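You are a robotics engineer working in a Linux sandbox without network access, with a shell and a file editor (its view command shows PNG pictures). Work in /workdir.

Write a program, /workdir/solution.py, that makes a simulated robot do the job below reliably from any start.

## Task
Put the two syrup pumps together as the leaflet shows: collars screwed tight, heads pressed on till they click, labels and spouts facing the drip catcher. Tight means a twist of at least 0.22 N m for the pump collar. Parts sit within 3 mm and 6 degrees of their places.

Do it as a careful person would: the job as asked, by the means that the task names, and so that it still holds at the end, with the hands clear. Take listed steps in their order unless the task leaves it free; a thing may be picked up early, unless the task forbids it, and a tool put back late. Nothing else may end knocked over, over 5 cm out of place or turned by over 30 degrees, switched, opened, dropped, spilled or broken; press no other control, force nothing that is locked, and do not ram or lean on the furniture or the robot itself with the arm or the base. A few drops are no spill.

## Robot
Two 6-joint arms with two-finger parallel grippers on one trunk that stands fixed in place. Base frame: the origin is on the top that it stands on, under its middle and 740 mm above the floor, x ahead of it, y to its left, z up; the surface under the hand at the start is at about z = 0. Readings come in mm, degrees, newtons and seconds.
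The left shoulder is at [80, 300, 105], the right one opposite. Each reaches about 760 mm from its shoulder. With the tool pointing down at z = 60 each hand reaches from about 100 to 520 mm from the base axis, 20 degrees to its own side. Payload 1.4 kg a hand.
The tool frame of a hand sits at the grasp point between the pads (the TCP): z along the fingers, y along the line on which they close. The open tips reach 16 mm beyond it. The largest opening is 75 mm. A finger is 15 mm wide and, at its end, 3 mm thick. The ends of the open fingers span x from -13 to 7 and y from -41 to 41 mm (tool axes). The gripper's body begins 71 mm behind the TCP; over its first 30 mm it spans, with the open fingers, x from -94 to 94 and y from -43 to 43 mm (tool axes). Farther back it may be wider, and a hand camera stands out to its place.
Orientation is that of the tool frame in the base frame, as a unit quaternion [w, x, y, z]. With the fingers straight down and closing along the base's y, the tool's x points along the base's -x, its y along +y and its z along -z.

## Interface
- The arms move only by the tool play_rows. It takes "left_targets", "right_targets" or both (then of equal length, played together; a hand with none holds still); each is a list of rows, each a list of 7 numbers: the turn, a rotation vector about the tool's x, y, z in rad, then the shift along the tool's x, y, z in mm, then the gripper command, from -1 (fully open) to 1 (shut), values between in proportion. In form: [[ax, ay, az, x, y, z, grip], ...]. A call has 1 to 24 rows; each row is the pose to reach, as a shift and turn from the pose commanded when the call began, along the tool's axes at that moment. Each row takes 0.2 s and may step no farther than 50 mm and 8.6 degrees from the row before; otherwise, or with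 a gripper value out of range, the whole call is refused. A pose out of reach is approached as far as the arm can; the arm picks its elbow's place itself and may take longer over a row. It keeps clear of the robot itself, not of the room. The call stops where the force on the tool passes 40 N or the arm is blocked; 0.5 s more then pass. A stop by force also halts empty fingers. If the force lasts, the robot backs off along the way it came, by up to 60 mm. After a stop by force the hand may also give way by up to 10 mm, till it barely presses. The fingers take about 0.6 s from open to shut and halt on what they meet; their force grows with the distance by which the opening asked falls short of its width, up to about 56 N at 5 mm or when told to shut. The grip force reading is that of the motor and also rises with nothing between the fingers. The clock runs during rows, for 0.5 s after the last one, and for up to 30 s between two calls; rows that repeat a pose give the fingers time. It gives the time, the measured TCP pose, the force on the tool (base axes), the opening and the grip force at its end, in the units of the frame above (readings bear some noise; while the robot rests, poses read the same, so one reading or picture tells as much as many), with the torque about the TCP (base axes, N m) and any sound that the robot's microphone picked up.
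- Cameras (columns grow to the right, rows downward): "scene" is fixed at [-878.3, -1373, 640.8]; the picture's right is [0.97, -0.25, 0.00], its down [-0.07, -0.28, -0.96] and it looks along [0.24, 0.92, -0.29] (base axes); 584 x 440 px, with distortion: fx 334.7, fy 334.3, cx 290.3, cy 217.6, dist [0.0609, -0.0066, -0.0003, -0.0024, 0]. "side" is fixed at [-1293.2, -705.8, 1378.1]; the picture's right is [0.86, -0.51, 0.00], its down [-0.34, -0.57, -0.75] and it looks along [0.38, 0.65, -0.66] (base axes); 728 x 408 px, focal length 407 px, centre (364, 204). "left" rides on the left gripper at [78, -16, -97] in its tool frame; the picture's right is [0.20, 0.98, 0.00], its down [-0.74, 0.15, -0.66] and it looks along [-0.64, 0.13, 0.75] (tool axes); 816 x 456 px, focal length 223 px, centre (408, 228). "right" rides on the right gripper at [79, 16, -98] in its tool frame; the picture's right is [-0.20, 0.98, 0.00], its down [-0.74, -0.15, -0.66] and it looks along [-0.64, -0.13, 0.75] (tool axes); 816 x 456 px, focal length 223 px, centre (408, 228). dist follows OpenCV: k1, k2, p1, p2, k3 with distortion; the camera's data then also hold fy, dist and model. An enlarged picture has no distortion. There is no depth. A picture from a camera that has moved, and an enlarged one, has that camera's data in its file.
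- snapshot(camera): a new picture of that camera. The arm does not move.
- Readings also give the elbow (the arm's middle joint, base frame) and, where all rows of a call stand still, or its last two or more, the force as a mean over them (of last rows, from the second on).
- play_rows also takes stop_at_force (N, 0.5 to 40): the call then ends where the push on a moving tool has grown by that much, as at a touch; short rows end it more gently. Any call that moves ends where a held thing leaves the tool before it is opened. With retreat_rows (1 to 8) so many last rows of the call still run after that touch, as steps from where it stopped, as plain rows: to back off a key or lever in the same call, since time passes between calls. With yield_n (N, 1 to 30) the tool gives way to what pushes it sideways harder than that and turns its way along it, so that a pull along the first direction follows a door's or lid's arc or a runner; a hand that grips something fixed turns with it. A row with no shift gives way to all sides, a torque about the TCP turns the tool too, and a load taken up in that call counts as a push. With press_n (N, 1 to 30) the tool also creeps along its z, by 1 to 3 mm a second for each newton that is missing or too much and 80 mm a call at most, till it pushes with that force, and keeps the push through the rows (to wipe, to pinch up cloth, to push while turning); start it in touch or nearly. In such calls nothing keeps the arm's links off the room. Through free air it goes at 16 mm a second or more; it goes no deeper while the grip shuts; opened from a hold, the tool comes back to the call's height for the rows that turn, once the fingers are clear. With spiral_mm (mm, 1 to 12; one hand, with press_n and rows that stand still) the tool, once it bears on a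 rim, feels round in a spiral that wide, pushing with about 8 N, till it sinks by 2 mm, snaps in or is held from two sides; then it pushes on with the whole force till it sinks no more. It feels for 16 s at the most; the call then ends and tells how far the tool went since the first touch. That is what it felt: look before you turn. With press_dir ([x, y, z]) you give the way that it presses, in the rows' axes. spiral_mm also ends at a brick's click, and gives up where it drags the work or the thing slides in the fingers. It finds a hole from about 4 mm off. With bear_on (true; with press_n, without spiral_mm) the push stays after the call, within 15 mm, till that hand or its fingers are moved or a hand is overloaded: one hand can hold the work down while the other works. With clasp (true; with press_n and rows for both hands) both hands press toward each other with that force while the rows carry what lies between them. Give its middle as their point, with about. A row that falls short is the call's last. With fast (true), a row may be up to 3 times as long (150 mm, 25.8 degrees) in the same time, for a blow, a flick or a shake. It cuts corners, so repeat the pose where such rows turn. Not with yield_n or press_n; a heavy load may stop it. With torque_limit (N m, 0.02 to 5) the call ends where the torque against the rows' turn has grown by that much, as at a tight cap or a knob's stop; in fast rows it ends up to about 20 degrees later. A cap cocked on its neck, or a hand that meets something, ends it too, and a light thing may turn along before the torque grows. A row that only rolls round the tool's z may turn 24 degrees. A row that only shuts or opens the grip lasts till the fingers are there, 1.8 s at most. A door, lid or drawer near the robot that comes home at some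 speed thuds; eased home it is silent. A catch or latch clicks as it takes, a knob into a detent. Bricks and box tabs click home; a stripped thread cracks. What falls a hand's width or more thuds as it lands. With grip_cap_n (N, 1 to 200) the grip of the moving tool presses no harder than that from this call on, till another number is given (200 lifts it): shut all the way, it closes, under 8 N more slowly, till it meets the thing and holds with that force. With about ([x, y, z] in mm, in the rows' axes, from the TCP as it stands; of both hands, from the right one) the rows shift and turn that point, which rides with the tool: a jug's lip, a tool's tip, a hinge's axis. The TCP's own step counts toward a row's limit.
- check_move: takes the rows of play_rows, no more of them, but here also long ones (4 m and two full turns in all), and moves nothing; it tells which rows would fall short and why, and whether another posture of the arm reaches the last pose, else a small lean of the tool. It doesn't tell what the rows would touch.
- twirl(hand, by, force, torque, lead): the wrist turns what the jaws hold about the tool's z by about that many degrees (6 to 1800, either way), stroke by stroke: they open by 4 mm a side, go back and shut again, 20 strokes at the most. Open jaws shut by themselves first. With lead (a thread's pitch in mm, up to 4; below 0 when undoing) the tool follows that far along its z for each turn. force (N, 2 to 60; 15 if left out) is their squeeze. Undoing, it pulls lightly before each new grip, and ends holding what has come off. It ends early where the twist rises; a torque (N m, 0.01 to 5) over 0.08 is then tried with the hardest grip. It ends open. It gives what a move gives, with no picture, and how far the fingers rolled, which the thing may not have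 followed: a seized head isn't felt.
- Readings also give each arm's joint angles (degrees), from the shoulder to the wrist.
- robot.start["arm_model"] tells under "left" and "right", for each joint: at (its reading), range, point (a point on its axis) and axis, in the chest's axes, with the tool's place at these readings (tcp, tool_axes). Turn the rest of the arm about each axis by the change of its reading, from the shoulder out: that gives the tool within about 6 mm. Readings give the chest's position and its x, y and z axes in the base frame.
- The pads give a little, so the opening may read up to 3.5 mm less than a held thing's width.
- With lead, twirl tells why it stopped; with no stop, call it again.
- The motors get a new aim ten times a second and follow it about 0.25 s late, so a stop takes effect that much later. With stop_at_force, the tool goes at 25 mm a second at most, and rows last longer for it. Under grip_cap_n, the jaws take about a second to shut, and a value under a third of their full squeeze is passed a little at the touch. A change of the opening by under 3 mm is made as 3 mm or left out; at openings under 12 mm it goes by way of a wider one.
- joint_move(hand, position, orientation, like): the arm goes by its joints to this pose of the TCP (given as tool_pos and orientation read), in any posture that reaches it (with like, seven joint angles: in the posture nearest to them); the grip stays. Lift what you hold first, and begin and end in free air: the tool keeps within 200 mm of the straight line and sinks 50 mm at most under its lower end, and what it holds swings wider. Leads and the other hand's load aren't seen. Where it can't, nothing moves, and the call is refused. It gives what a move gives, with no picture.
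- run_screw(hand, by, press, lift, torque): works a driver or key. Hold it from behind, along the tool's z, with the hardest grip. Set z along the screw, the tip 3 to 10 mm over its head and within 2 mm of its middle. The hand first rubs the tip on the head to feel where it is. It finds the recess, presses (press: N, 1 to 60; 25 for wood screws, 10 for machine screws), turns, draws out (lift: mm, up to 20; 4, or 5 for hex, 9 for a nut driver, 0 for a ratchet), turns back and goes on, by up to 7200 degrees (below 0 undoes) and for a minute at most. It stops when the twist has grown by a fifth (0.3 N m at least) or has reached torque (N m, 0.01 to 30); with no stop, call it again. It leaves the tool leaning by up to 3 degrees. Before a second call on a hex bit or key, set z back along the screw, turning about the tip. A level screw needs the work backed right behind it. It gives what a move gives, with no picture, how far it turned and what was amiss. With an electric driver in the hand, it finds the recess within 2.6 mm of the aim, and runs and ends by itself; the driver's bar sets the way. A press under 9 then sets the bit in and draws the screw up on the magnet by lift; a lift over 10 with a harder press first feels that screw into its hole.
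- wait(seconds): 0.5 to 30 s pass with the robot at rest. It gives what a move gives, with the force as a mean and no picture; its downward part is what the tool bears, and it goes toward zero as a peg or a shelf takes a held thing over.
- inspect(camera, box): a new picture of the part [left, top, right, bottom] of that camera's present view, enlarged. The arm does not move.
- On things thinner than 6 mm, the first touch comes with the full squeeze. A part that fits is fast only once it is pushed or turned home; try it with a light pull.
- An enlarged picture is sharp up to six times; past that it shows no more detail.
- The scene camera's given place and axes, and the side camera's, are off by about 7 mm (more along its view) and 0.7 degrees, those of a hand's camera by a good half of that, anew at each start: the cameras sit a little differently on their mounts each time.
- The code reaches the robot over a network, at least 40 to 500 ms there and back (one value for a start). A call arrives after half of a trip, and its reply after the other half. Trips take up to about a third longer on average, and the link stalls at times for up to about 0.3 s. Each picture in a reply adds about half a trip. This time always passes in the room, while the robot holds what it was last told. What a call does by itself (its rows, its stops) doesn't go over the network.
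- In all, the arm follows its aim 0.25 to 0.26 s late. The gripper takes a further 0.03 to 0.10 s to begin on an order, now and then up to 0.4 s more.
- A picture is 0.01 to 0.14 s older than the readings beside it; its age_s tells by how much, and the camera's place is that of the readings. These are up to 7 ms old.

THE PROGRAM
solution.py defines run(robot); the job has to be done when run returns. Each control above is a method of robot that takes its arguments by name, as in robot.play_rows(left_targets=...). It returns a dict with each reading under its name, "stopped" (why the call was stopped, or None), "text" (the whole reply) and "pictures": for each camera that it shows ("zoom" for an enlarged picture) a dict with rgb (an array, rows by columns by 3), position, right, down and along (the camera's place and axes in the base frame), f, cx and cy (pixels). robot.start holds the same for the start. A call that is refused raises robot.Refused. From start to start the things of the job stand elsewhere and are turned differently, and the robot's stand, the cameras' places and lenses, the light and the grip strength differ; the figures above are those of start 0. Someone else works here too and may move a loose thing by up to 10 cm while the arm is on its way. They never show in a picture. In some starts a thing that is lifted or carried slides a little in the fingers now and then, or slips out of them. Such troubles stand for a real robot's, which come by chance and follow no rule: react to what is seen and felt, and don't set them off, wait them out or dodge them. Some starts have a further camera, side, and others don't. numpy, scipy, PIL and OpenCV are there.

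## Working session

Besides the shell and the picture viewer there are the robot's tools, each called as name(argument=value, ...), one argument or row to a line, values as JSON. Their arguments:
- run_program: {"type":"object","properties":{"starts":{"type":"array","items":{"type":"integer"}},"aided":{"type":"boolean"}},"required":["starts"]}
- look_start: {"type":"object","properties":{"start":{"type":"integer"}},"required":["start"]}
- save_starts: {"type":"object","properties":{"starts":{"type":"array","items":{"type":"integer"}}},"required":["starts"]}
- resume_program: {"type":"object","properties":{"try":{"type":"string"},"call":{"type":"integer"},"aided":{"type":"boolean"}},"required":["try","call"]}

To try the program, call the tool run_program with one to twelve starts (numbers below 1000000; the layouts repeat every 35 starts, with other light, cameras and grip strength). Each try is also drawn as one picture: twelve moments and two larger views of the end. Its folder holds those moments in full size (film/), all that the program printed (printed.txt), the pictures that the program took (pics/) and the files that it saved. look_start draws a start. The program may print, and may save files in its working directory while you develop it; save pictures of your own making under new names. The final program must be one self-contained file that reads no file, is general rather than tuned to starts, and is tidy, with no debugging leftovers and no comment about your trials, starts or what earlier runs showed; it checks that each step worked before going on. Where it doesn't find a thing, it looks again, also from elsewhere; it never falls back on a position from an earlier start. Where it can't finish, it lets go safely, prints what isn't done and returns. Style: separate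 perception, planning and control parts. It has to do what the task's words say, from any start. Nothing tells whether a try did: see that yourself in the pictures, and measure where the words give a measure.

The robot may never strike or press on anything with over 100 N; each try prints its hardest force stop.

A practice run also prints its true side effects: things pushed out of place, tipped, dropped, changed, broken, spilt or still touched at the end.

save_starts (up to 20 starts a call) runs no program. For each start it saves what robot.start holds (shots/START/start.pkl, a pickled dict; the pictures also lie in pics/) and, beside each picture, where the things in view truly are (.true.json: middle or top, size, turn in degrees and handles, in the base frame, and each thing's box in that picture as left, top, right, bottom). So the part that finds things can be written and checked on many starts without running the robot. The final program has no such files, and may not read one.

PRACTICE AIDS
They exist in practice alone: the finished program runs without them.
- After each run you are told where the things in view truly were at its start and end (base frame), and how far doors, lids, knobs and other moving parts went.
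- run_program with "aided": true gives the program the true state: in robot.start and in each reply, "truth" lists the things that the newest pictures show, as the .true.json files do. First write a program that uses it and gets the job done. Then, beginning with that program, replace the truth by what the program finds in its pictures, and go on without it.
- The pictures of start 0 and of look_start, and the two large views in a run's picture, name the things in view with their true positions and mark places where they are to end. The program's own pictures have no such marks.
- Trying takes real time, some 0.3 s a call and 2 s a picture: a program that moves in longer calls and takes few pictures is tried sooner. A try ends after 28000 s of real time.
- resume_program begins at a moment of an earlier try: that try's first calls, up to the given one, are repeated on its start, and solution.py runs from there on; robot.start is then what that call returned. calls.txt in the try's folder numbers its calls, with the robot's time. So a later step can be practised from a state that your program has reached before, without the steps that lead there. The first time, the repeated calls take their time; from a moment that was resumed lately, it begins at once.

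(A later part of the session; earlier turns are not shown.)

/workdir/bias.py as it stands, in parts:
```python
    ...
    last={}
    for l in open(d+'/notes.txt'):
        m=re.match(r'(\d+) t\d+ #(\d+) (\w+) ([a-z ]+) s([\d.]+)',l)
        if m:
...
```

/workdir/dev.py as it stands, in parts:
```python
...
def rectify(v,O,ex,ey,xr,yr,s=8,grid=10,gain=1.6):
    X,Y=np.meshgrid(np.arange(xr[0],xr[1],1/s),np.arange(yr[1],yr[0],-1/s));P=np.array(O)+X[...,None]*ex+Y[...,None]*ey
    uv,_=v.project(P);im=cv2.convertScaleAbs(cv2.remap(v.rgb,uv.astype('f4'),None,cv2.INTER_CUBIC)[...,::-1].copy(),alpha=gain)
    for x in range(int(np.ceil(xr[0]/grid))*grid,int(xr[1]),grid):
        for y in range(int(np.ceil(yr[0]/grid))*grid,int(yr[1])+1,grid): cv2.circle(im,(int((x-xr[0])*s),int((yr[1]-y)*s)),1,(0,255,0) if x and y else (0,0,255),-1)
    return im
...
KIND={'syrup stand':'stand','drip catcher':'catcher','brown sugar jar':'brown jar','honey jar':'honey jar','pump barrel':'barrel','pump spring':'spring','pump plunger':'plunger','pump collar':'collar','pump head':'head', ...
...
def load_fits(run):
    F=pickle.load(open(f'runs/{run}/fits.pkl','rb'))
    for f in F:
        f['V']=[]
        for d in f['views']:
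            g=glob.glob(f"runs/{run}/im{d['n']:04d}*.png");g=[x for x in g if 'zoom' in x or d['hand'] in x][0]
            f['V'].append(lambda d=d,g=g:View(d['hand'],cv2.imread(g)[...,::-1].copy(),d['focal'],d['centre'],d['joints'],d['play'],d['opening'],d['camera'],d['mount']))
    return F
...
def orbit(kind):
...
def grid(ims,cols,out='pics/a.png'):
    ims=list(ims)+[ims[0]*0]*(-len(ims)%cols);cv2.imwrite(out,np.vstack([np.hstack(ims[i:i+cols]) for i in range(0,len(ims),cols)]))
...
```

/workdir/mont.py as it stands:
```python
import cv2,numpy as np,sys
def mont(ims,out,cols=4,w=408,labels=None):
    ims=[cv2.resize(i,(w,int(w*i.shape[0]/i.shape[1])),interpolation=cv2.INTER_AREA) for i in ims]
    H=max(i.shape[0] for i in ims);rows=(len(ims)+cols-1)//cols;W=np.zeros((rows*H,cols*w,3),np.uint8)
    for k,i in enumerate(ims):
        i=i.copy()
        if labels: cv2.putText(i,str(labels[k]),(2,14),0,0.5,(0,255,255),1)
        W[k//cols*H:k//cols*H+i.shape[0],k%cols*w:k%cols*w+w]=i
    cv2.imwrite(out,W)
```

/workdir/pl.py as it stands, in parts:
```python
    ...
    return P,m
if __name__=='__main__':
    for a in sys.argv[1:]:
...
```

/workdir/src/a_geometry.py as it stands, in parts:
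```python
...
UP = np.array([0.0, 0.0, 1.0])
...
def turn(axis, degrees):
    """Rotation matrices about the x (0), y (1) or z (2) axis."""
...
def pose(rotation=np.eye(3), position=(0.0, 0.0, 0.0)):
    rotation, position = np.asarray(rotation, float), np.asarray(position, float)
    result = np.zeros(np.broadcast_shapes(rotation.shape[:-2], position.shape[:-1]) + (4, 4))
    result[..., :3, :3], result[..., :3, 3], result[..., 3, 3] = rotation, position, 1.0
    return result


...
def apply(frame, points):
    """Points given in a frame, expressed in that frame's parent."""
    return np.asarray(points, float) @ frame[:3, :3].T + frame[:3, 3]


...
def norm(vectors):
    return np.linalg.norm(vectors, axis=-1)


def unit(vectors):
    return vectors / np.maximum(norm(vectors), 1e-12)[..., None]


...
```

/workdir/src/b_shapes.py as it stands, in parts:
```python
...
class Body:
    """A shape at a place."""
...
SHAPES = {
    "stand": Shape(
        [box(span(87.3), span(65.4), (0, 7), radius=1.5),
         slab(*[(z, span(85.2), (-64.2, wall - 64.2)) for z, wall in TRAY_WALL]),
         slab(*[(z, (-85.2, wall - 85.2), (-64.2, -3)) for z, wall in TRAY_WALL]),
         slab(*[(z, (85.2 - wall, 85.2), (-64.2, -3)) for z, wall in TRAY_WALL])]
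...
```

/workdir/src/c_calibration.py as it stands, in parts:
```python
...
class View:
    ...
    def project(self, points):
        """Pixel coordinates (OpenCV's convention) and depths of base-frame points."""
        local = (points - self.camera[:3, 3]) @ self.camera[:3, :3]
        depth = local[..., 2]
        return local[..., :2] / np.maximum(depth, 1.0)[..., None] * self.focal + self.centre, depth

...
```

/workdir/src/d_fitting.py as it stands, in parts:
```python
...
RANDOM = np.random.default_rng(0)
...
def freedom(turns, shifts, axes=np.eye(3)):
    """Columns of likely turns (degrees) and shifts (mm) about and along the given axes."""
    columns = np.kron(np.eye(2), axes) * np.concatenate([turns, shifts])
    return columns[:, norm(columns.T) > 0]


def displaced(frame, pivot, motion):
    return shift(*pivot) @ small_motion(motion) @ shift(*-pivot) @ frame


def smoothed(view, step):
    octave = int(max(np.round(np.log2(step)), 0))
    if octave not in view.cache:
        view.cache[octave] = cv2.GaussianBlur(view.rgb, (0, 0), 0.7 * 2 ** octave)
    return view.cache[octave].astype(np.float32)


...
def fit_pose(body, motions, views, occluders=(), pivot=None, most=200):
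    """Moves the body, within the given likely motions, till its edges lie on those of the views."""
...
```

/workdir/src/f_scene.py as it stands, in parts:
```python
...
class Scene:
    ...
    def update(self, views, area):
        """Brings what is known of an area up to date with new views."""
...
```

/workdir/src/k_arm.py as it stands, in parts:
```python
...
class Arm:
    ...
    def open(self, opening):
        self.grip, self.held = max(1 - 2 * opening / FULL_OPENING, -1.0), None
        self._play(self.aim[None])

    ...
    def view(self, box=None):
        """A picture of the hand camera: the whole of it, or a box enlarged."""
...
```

View /workdir/pics/a.png

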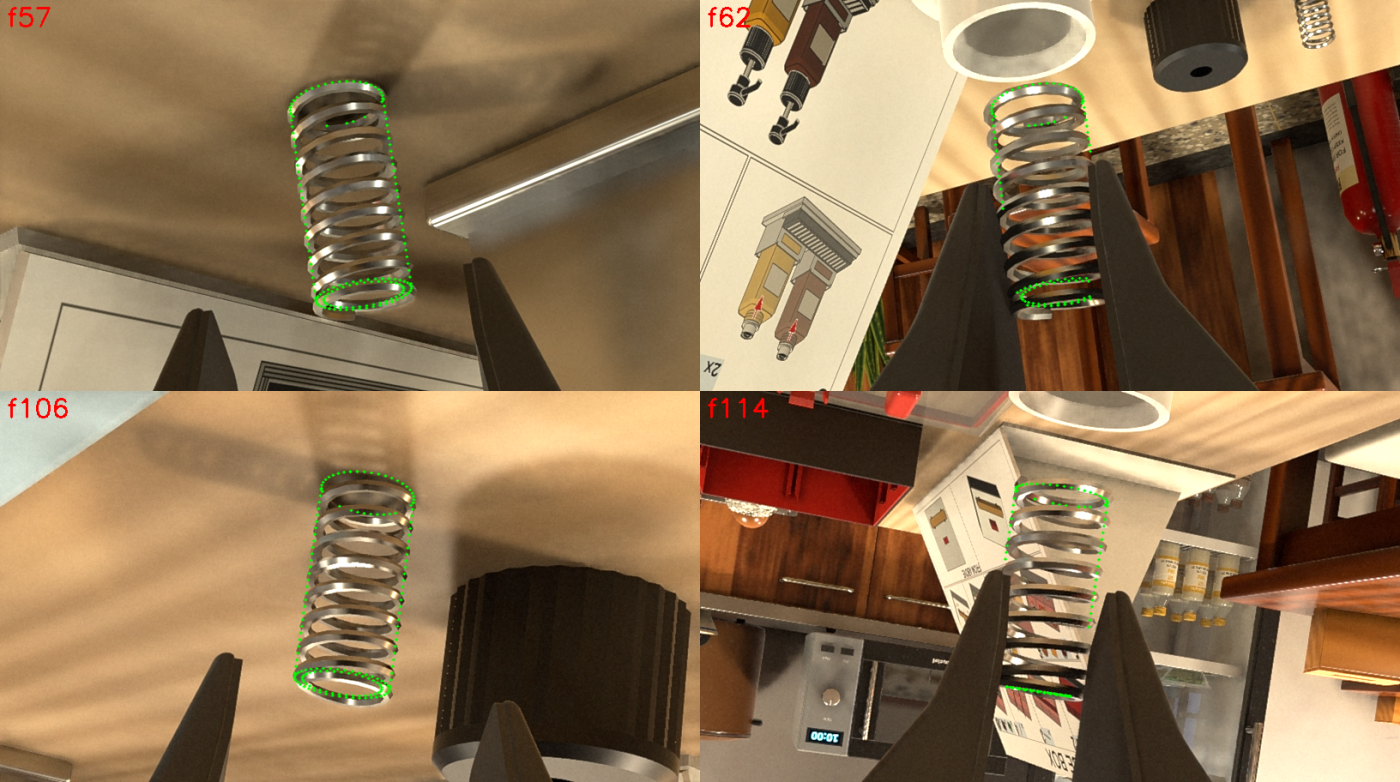

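```bash
cd /workdir && export OMP_NUM_THREADS=1; sed -n 80,140p dev.py; sed -n 1,75p src/c_calibration.py; python3 - <<'P'
import cv2,glob,numpy as np
a=cv2.imread(glob.glob('runs/018_start41/im0412*')[0])[60:420,300:520];b=cv2.imread(glob.glob('runs/018_start41/im0634*')[0])[60:420,310:530];c=cv2.imread(glob.glob('runs/018_start41/im0394*')[0])[60:420,300:520]
cv2.imwrite('pics/a.png',cv2.resize(cv2.convertScaleAbs(np.hstack([a,b,c]),alpha=1.4),None,fx=2.4,fy=2.4,interpolation=cv2.INTER_CUBIC))
P
```

```text
    out=[]
    for _,_,_,r in pickle.load(open(f'runs/{run}/log.pkl','rb')):
        for t in r.get('truth',[]):
            if not any(t['name']==o['name'] and norm(np.subtract(t['centre'],o['centre']))<5 for o in out): out.append(t)
    return out
RUNS=[f'008_start{s}' for s in (0,1,4,5,8,9,13,17)]
def aligned_truth(run):
    p=f'pics/al_{run}.pkl'
    if not os.path.exists(p):
        V,M=calibrated(run);B=[truth_body(t) for t in truths(run)];B=[(k,b) for k,b in B if k];a=[];c=[]
        for k,b in B:
            if k in('collar','head','catcher'):
                f=fit_pose(b,freedom([.3,.3,2],[8,8,2]),V);a.append(b.middle);c.append(apply(f.pose,b.shape.middle))
        a,c=np.array(a),np.array(c);a0,c0=a.mean(0),c.mean(0);u,w=(a-a0)[:,:2],(c-c0)[:,:2]
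        R=turn(2,np.degrees(np.arctan2((u[:,0]*w[:,1]-u[:,1]*w[:,0]).sum(),(u*w).sum())));G=pose(R,c0-R@a0);print(run,'rigid residual',np.abs(apply(G,a)-c).max(0))
        pickle.dump((G,[(k,G@b.pose) for k,b in B]),open(p,'wb'))
    G,L=pickle.load(open(p,'rb'));return G,[(k,Body(SHAPES[k],T)) for k,T in L]
def load_scene(run):
    T,H=pickle.load(open(f'pics/scene_{run}.pkl','rb'));S=Scene();S.things=[Thing(SHAPES[k],p,k) for k,p in T];S.clutter=Body(Relief(H,2*CELL),shift(*WORK_AREA[0]));return S
_ls=load_scene
def load_scene(run):
    S=_ls(run);p=np.array([t.middle[:2] for t in S.things if t.kind in HOLDS]);S.extent=np.array([[120,p[:,1].min()],[520,p[:,1].max()]]);return S
def load_fits(run):
    F=pickle.load(open(f'runs/{run}/fits.pkl','rb'))
    for f in F:
        f['V']=[]
        for d in f['views']:
            g=glob.glob(f"runs/{run}/im{d['n']:04d}*.png");g=[x for x in g if 'zoom' in x or d['hand'] in x][0]
            f['V'].append(lambda d=d,g=g:View(d['hand'],cv2.imread(g)[...,::-1].copy(),d['focal'],d['centre'],d['joints'],d['play'],d['opening'],d['camera'],d['mount']))
    return F
def fit_image(f,k=0,pose_=None,gain=1.5):
    v=f['V'][k]();b=Body(SHAPES[f['kind']],f['pose'] if pose_ is None else pose_);im=bgr(v,gain)
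    P,px,_,_=visible_edges(v,b,[Body(SHAPES[k],p) for k,p in f['others'] if norm(p[:3,3]-b.pose[:3,3])<300],400)
    for u in px: cv2.circle(im,(int(round(u[0]*8)),int(round(u[1]*8))),9,(0,255,0),-1,cv2.LINE_AA,3)
    return im
def sheet(ims,cols=2,w=680,out='pics/a.png'):
    ims=[cv2.resize(i,(w,int(w*456/816)),interpolation=cv2.INTER_AREA) for i in ims];ims+=[ims[0]*0]*(-len(ims)%cols)
    cv2.imwrite(out,np.vstack([np.hstack(ims[i:i+cols]) for i in range(0,len(ims),cols)]))
def view_of(run,d):
    g=[x for x in glob.glob(f"runs/{run}/im{d['n']:04d}*.png") if 'zoom' in x or d['hand'] in x][0]
    v=View(d['hand'],cv2.imread(g)[...,::-1].copy(),d['focal'],d['centre'],d['joints'],d['play'],d['opening'],d['camera'],d['mount']);v.n=d['n'];return v
def orbit(kind):
    out=[]
    for run in('013_start0','013_start9','013_start13'):
        st=pickle.load(open(f'runs/{run}/state_survey.pkl','rb'));O,_=pickle.load(open(f'runs/{run}/orbit.pkl','rb'))
        for i,(k,T,_) in enumerate(st['things']):
            if kind in k:
                vs=[view_of(run,z) for j,w,z in O if j==i];others=[Body(SHAPES[k2],T2) for j,(k2,T2,_) in enumerate(st['things']) if j!=i and 5<norm(T2[:3,3]-T[:3,3])<330]
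                if len(vs)>2: out.append(dict(run=run,kind=k,pose=T,views=vs,others=others))
    return out
def upright_crop(v,b,size=(400,560),pad=1.08,gain=1.6):
    "re-rendered as by a level camera aimed at the body"
    z=unit(b.middle-v.eye);x=unit(np.cross(z,UP));R=np.c_[x,np.cross(z,x),z];P=(apply(b.pose,b.shape.surface)-v.eye)@R;u=P[:,:2]/P[:,2:]
    f=min(np.array(size)/2/np.abs(u).max(0))/pad;K=np.array([[f,0,size[0]/2],[0,f,size[1]/2],[0,0,1]]);K0=np.array([[v.focal,0,v.centre[0]],[0,v.focal,v.centre[1]],[0,0,1]])
    H=K@R.T@v.camera[:3,:3]@np.linalg.inv(K0);return cv2.warpPerspective(bgr(v,gain),H,size,flags=cv2.INTER_CUBIC),H
def grid(ims,cols,out='pics/a.png'):
    ims=list(ims)+[ims[0]*0]*(-len(ims)%cols);cv2.imwrite(out,np.vstack([np.hstack(ims[i:i+cols]) for i in range(0,len(ims),cols)]))
def load_state(path):
    st=pickle.load(open(path,'rb'));S=Scene();S.things=[Thing(SHAPES[k],p,k,f) for k,p,f in st['things']];S.clutter=Body(Relief(np.float64(st['heights']),2*CELL),shift(*WORK_AREA[0]));S.extent=st['extent']
    return S,{h:ArmModel(h,v) for h,v in st['models'].items()},st
def lags(run):
# ======================================================================================
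# Perception: pictures and self-calibration
# ======================================================================================

CAMERA_MOUNT = {
    "left": pose(Rotation.from_matrix([[0.2030, -0.7384, -0.6431], [0.9792, 0.1531, 0.1332],
                                       [0.0, -0.6567, 0.7541]]).as_matrix(), (78.85, -15.65, -97.15)),
    "right": pose(Rotation.from_matrix([[-0.2030, -0.7384, -0.6431], [0.9792, -0.1531, -0.1332],
                                        [0.0, -0.6567, 0.7541]]).as_matrix(), (78.55, 17.85, -98.75)),
}
WIDE_SIZE, WIDE_FOCAL = np.array([816, 456]), 223.0


@dataclass
class View:
    """One picture of a hand camera, with the state of that arm."""
    hand: str
    rgb: np.ndarray
    focal: float
    centre: np.ndarray
    joints: np.ndarray
    play: float
    opening: float
    camera: np.ndarray = None
    mount: np.ndarray = None
    robot: list = ()
    cache: dict = field(default_factory=dict)

    @property
    def eye(self):
        return self.camera[:3, 3]

    def own_hand(self):
        return hand_bodies(self.camera @ inverse(self.mount), self.opening)

    def project(self, points):
        """Pixel coordinates (OpenCV's convention) and depths of base-frame points."""
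        local = (points - self.camera[:3, 3]) @ self.camera[:3, :3]
        depth = local[..., 2]
        return local[..., :2] / np.maximum(depth, 1.0)[..., None] * self.focal + self.centre, depth

    def rays(self, pixels):
        """Directions, in the camera's frame, of the rays through pixels."""
        flat = (np.asarray(pixels, float) - self.centre) / self.focal
        return unit(np.concatenate([flat, np.ones(flat.shape[:-1] + (1,))], -1))

    def inside(self, pixels, depth, border=2.0):
        size = np.array(self.rgb.shape[1::-1])
        return (depth > 20) & ((pixels >= border) & (pixels <= size - 1 - border)).all(-1)


def covered(view, bodies, grow=0):
    """The pixels that the outlines of the bodies' solids enclose."""
    mask = np.zeros(view.rgb.shape[:2], np.uint8)
    for body in bodies:
        for points in body.shape.skins:
            pixels, depth = view.project(apply(body.pose, points))
            if (depth > 8).sum() > 2:
                cv2.fillConvexPoly(mask, cv2.convexHull(np.round(pixels[depth > 8]).astype(np.int32)), 1)
    return cv2.dilate(mask, np.ones((2 * grow + 1,) * 2, np.uint8)) > 0


class ArmModel:
    """How one arm and its camera truly stand for given motor readings.

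    Each joint has an offset, bends under gravity and has some play; the camera sits a
    little off its nominal mount, and so does the arm's base.
    """
    OFFSET, CAMERA, BEND, PLAY, BASE = (slice(6 * k, 6 * k + 6) for k in range(5))
    EXPECTED = np.array([0] * 12 + [0, 0.045, 0.05, 0.33, 0.55, 0.5] + [0.12, 0.15, 0.12, 0.1, 0.1, 0.02]
                        + [0, -1.0, 0, 0, 0, 0])
    SPREAD = np.array([1.0, 1.0, 1.0, 2.0, 2.0, 2.0] + [0.4] * 3 + [3.0] * 3 + [1e-3, 0.01, 0.02, 0.06, 0.2, 0.2]
                      + [0.04, 0.01, 0.01, 0.01, 0.05, 0.02] + [0.5, 0.5, 0.01, 4.0, 4.0, 1.5])

    def __init__(self, hand, values=EXPECTED):
```

View /workdir/pics/a.png

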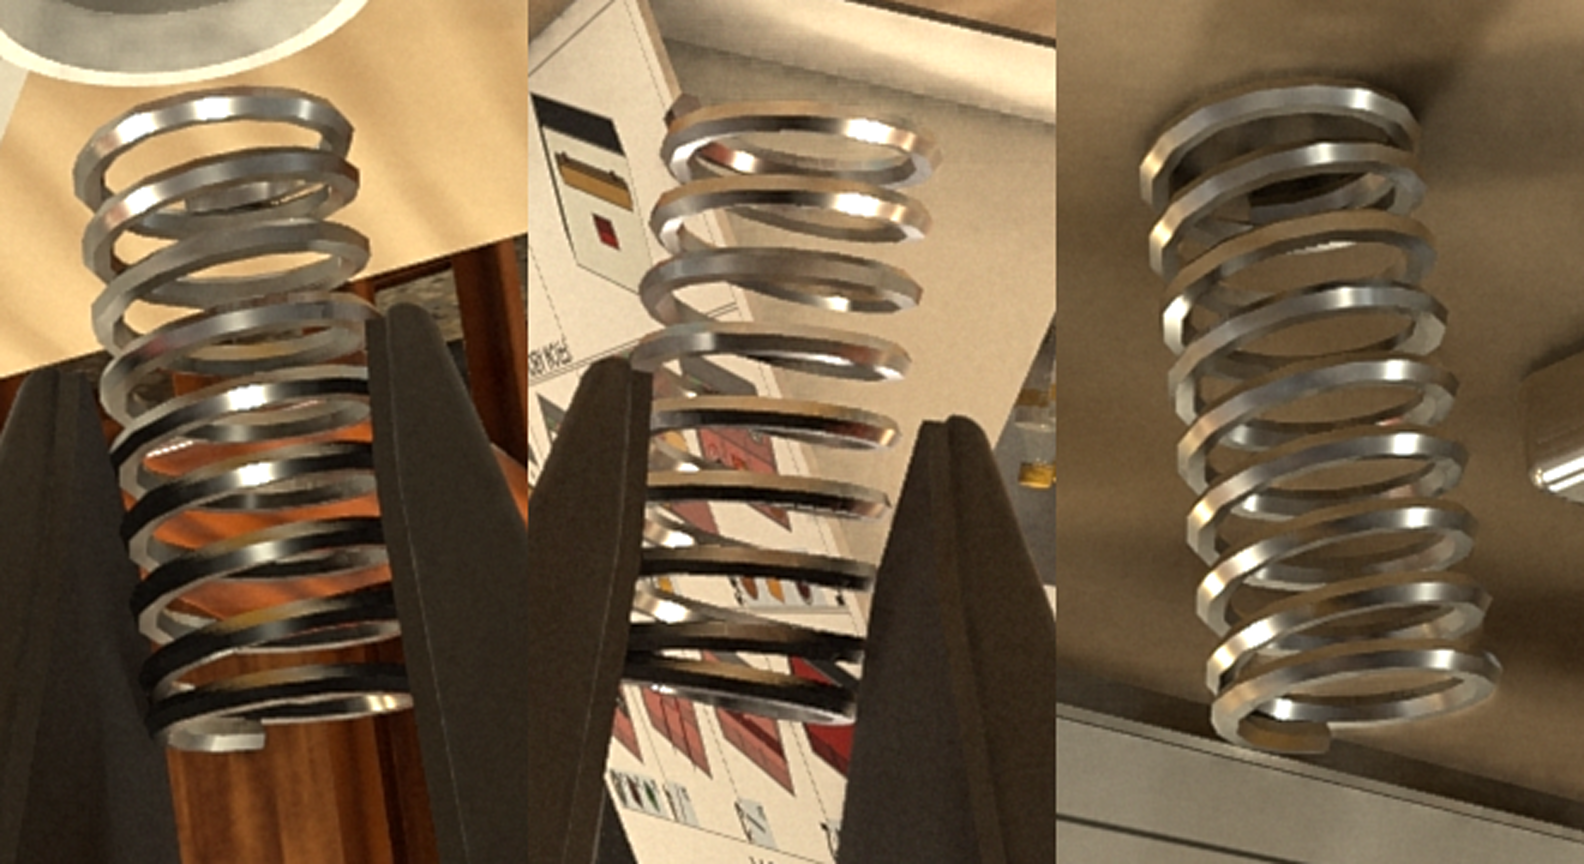

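```bash
cd /workdir && export OMP_NUM_THREADS=1; cat > coil0.py <<'P'
exec(open('dev.py').read())
O=orbit('spring');ims=[]
for o in O[:4]:
    b=Body(SHAPES['spring'],o['pose']);f=fit_pose(b,freedom([.3,.3,0],[3,3,2]),o['views'],o['others']);b=Body(b.shape,f.pose)
    vs=sorted(o['views'],key=lambda v:unit(v.eye-b.middle)[2])
    for v in vs[:2]:
        s=unit((b.middle-v.eye)*(1,1,0));ex=np.cross(s,UP);print(o['run'],f.support,np.degrees(np.arcsin(unit(v.eye-b.middle)[2])),norm(v.eye-b.middle),b.pose[2,3])
        ims.append(rectify(v,b.pose[:3,3]-7*s,ex,UP,(-10,10),(-4,40),s=10,grid=5))
grid(ims,8)
P
python3 coil0.py
```

```text
013_start0 0.5609533060442483 25.23008160155274 152.64972765580077 -1.3638172299565308
013_start0 0.5609533060442483 27.82667791868118 200.41392727752316 -1.3638172299565308
013_start0 0.5253021569093952 26.627035482030774 185.77768231652743 1.6741353344289314
013_start0 0.5253021569093952 27.555025517885845 192.0531234796148 1.6741353344289314
013_start9 0.6492467178746145 22.06786853639586 170.75502265549716 4.878487883474565
013_start9 0.6492467178746145 23.332751468935694 130.53986438833618 4.878487883474565
013_start9 0.6050573969201635 24.81706648616682 140.02672830085405 4.087417965339249
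013_start9 0.6050573969201635 28.190823164114864 133.5991206496894 4.087417965339249
```

View /workdir/pics/a.png

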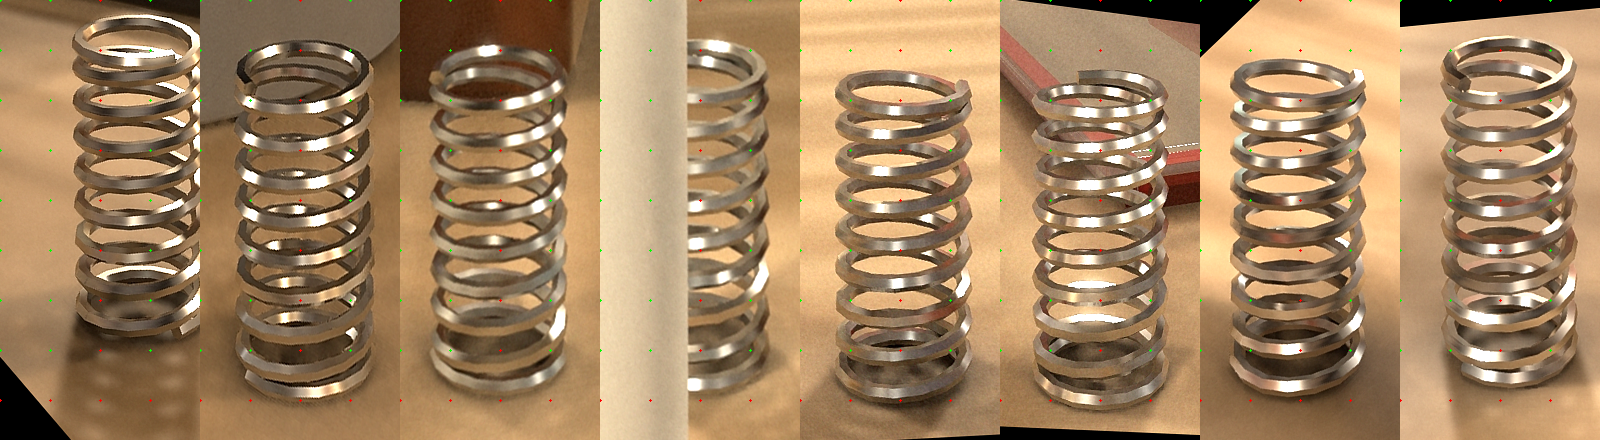

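```bash
cd /workdir && export OMP_NUM_THREADS=1; cat > coil1.py <<'P'
exec(open('dev.py').read())
import re
PAR=dict(R=6.25,r=0.65,p=3.55,h=1,n=7)
def wire_contrast(view, frames):
    angles=np.linspace(-np.pi,np.pi,int(PAR['n']*14))*PAR['n']
    centre=np.column_stack([PAR['R']*np.cos(angles),PAR['h']*PAR['R']*np.sin(angles),15+PAR['p']*angles/2/np.pi])
    pixels,depth=view.project(centre@frames[:,:3,:3].transpose(0,2,1)+frames[:,None,:3,3])
    across=unit(np.gradient(pixels,axis=1))[...,::-1]*(1,-1)*(view.focal/depth)[...,None]
    pic=np.log(smoothed(view,1)+30)
    s=[cv2.remap(pic,np.float32(pixels+across*k),None,cv2.INTER_LINEAR,borderMode=cv2.BORDER_REPLICATE) for k in (-PAR['r']-.17,-PAR['r']+.17,PAR['r']-.17,PAR['r']+.17)]
    return (np.minimum(norm(s[0]-s[1]),.5)+np.minimum(norm(s[2]-s[3]),.5)).mean(1)
def fit_coil(body,view):
    sight=unit(body.middle-view.eye);axis=body.pose[:3,2];side=unit(np.cross(axis,sight))
    motions=np.array([[*axis*180,0,0,0],[*side*5,0,0,0],[*np.cross(axis,side)*1,0,0,0],[0,0,0,*sight*7],[0,0,0,*side*.4]])
    states=RANDOM.uniform(-1,1,(2500,5))
    for spread in (0.15,0.1,0.06,0.04,0.02,0.01):
        frames=displaced(body.pose,body.middle,states[:,1:]@motions[1:])@pose(turn(2,180*states[:,0]))
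        sc=wire_contrast(view,frames);best=np.argsort(-sc)[:15]
        states=np.repeat(states[best],20,0)+RANDOM.normal(size=(300,5))*spread*(.5,1,2,1,2)
    return frames[best[0]],sc[best[0]]
def cases():
    NAME={v:k for k,v in KIND.items()};out=[]
    for d in sorted(glob.glob('runs/018_start*')):
        F=load_fits(d[5:]);L={e[0]:e[3] for e in pickle.load(open(d+'/log.pkl','rb'))};last={};fresh=True
        for l in open(d+'/notes.txt'):
            m=re.match(r'(\d+) t\d+ #(\d+) (\w+) ([a-z ]+) s([\d.]+)',l)
            if m:
                k=(m[3],m[4].split()[-1]);f=F[int(m[2])]
                if k not in last or last[k][0]!=int(m[1]) or f['support']>last[k][1]['support']+.03: last[k]=(int(m[1]),f)
            if 'gripped' in l: fresh=True
            if ' over spring ' in l and fresh:
                fresh=False;ts=[]
                for k in (('held','spring'),('measure','barrel')):
                    n,f=last[k];c=apply(f['pose'],SHAPES[f['kind']].middle)
                    ts.append((c,min([np.array(t['centre']) for t in L[n].get('truth',[]) if t['name']==NAME[f['kind']]],key=lambda t:norm(t-c))))
                f=last[('held','spring')][1];out.append((d[9:]+' '+l.split()[0],f['V'][0](),f['pose'],ts[0][1]+ts[1][0]-ts[1][1]))
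    return out
if __name__=='__main__':
  C=cases()
  for ch in eval(sys.argv[1]):
    old=dict(PAR);PAR.update(ch);E=[];t=time.time()
    for name,v,T,true in C:
        b=Body(SHAPES['spring'],T);F,sc=fit_coil(b,v);s=unit(b.middle-v.eye)
        E.append([(apply(T,UP*15)-true)@s,(apply(F,UP*15)-true)@s,sc,np.degrees(np.arccos(F[:3,2]@T[:3,2]))])
    E=np.array(E);print(ch,'score %.3f'%E[:,2].mean(),'mean',E[:,:2].mean(0),'sd',E[:,:2].std(0),'%.2fs'%((time.time()-t)/len(C)));print('   ',E[:,1].round(1));PAR.update(old)
P
python3 coil1.py "[{},dict(h=-1),dict(p=3.65),dict(p=3.45),dict(r=.55),dict(r=.75)]"
```

```text
{} score 0.683 mean [ 1.22 -3.85] sd [1.93 1.29] 0.07s
    [-4.3 -3.6 -2.2 -4.7 -4.9 -3.  -2.  -2.5 -3.3 -6.4 -4.8 -3.6 -3.9 -5.2 -4.6 -3.9 -3.9 -6.  -1.2 -2.9]
{'h': -1} score 0.606 mean [1.22 1.83] sd [1.93 4.42] 0.07s
    [ 8.9 -3.9 -0.4  5.8  8.7 -1.5  0.4  4.2 -1.   7.9 -5.  -3.6 -3.9  2.9  3.1  4.5 -4.   4.2  4.9  4.4]
{'p': 3.65} score 0.685 mean [ 1.22 -1.01] sd [1.93 1.44] 0.07s
    [-1.1 -1.3 -0.9 -1.5 -2.4  1.6 -2.5  0.1 -1.7 -2.8 -2.1 -1.4 -1.3 -0.9 -1.5  1.6 -1.3 -3.4  2.   0.5]
{'p': 3.45} score 0.656 mean [ 1.22 -5.15] sd [1.93 2.64] 0.07s
    [-4.  -6.7 -6.5 -6.  -7.  -2.6 -4.2 -5.3  4.7 -7.5 -6.  -6.3 -6.  -5.5 -5.5 -4.9 -6.3 -8.8 -3.9 -4.8]
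{'r': 0.55} score 0.650 mean [ 1.22 -3.5 ] sd [1.93 2.23] 0.07s
    [-3.3 -2.7 -4.1 -5.3 -3.5 -1.2 -4.6 -4.   2.5 -7.2 -4.5 -3.6 -3.3 -1.6 -4.7 -1.7 -4.2 -8.2 -1.1 -3.6]
{'r': 0.75} score 0.686 mean [ 1.22 -3.65] sd [1.93 1.03] 0.06s
    [-3.8 -3.9 -2.7 -3.3 -4.5 -3.3 -2.8 -3.4 -1.  -5.6 -4.2 -3.4 -3.6 -4.3 -3.1 -3.3 -4.7 -5.8 -3.2 -2.9]
```

```bash
cd /workdir && export OMP_NUM_THREADS=1; sed -i 's/PAR=dict(R=6.25,r=0.65,p=3.55,h=1,n=7)/PAR=dict(R=6.25,r=0.72,p=3.67,h=1,n=7)/' coil1.py; python3 coil1.py "[{},{},dict(R=6.1),dict(R=6.4),dict(R=6.55),dict(n=6),dict(r=.8)]"
```

```text
{} score 0.696 mean [ 1.22 -0.67] sd [1.93 1.34] 0.07s
    [-1.5 -0.2  1.2 -0.3 -0.9 -1.2  0.4 -1.1 -1.  -3.1 -2.  -0.3 -2.1 -1.9  0.5  1.2 -1.5 -2.4  1.4  1.6]
{} score 0.695 mean [ 1.22 -0.58] sd [1.93 0.96] 0.07s
    [ 0.2  0.1  0.1 -0.5 -1.1 -1.  -0.2 -0.   0.2 -1.9 -1.9 -1.1 -1.6 -1.6 -0.1  0.6 -1.8 -1.9  0.8  1.1]
{'R': 6.1} score 0.700 mean [ 1.22 -1.61] sd [1.93 1.37] 0.07s
    [-0.3  0.9 -2.6 -1.3 -0.4 -2.  -3.8 -1.3 -0.2 -3.4 -2.2 -2.1 -2.9 -3.1  0.2 -0.4 -4.1 -0.8 -0.8 -1.7]
{'R': 6.4} score 0.688 mean [1.22 0.82] sd [1.93 1.55] 0.06s
    [ 0.4  1.5  2.  -0.   0.4  3.6  1.2  1.5  0.2 -2.1  0.5  1.  -2.4  0.4  2.9  1.1 -0.5 -0.7  3.6  1.8]
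{'R': 6.55} score 0.670 mean [1.22 1.52] sd [1.93 1.25] 0.06s
    [ 1.3  1.3  3.6 -0.2  0.5  2.5  3.5  1.6  1.1 -1.1  2.4  1.6  1.2  1.6  1.8  1.8  2.2 -1.1  2.   3.1]
{'n': 6} score 0.704 mean [ 1.22 -0.47] sd [1.93 1.21] 0.06s
    [ 0.1 -0.9 -1.6 -0.8 -0.8 -0.5  0.2  0.7  0.3 -2.6 -1.8 -0.5 -1.6 -0.6  1.2  1.7 -2.8 -0.9 -0.   1.6]
{'r': 0.8} score 0.700 mean [ 1.22 -0.6 ] sd [1.93 0.74] 0.07s
    [-0.3 -0.6 -1.3 -0.7 -0.8 -0.9 -0.   0.4 -0.3 -1.3 -1.5 -0.2 -1.3 -0.5 -0.4  0.7 -2.1 -1.4  0.5  0.1]
```

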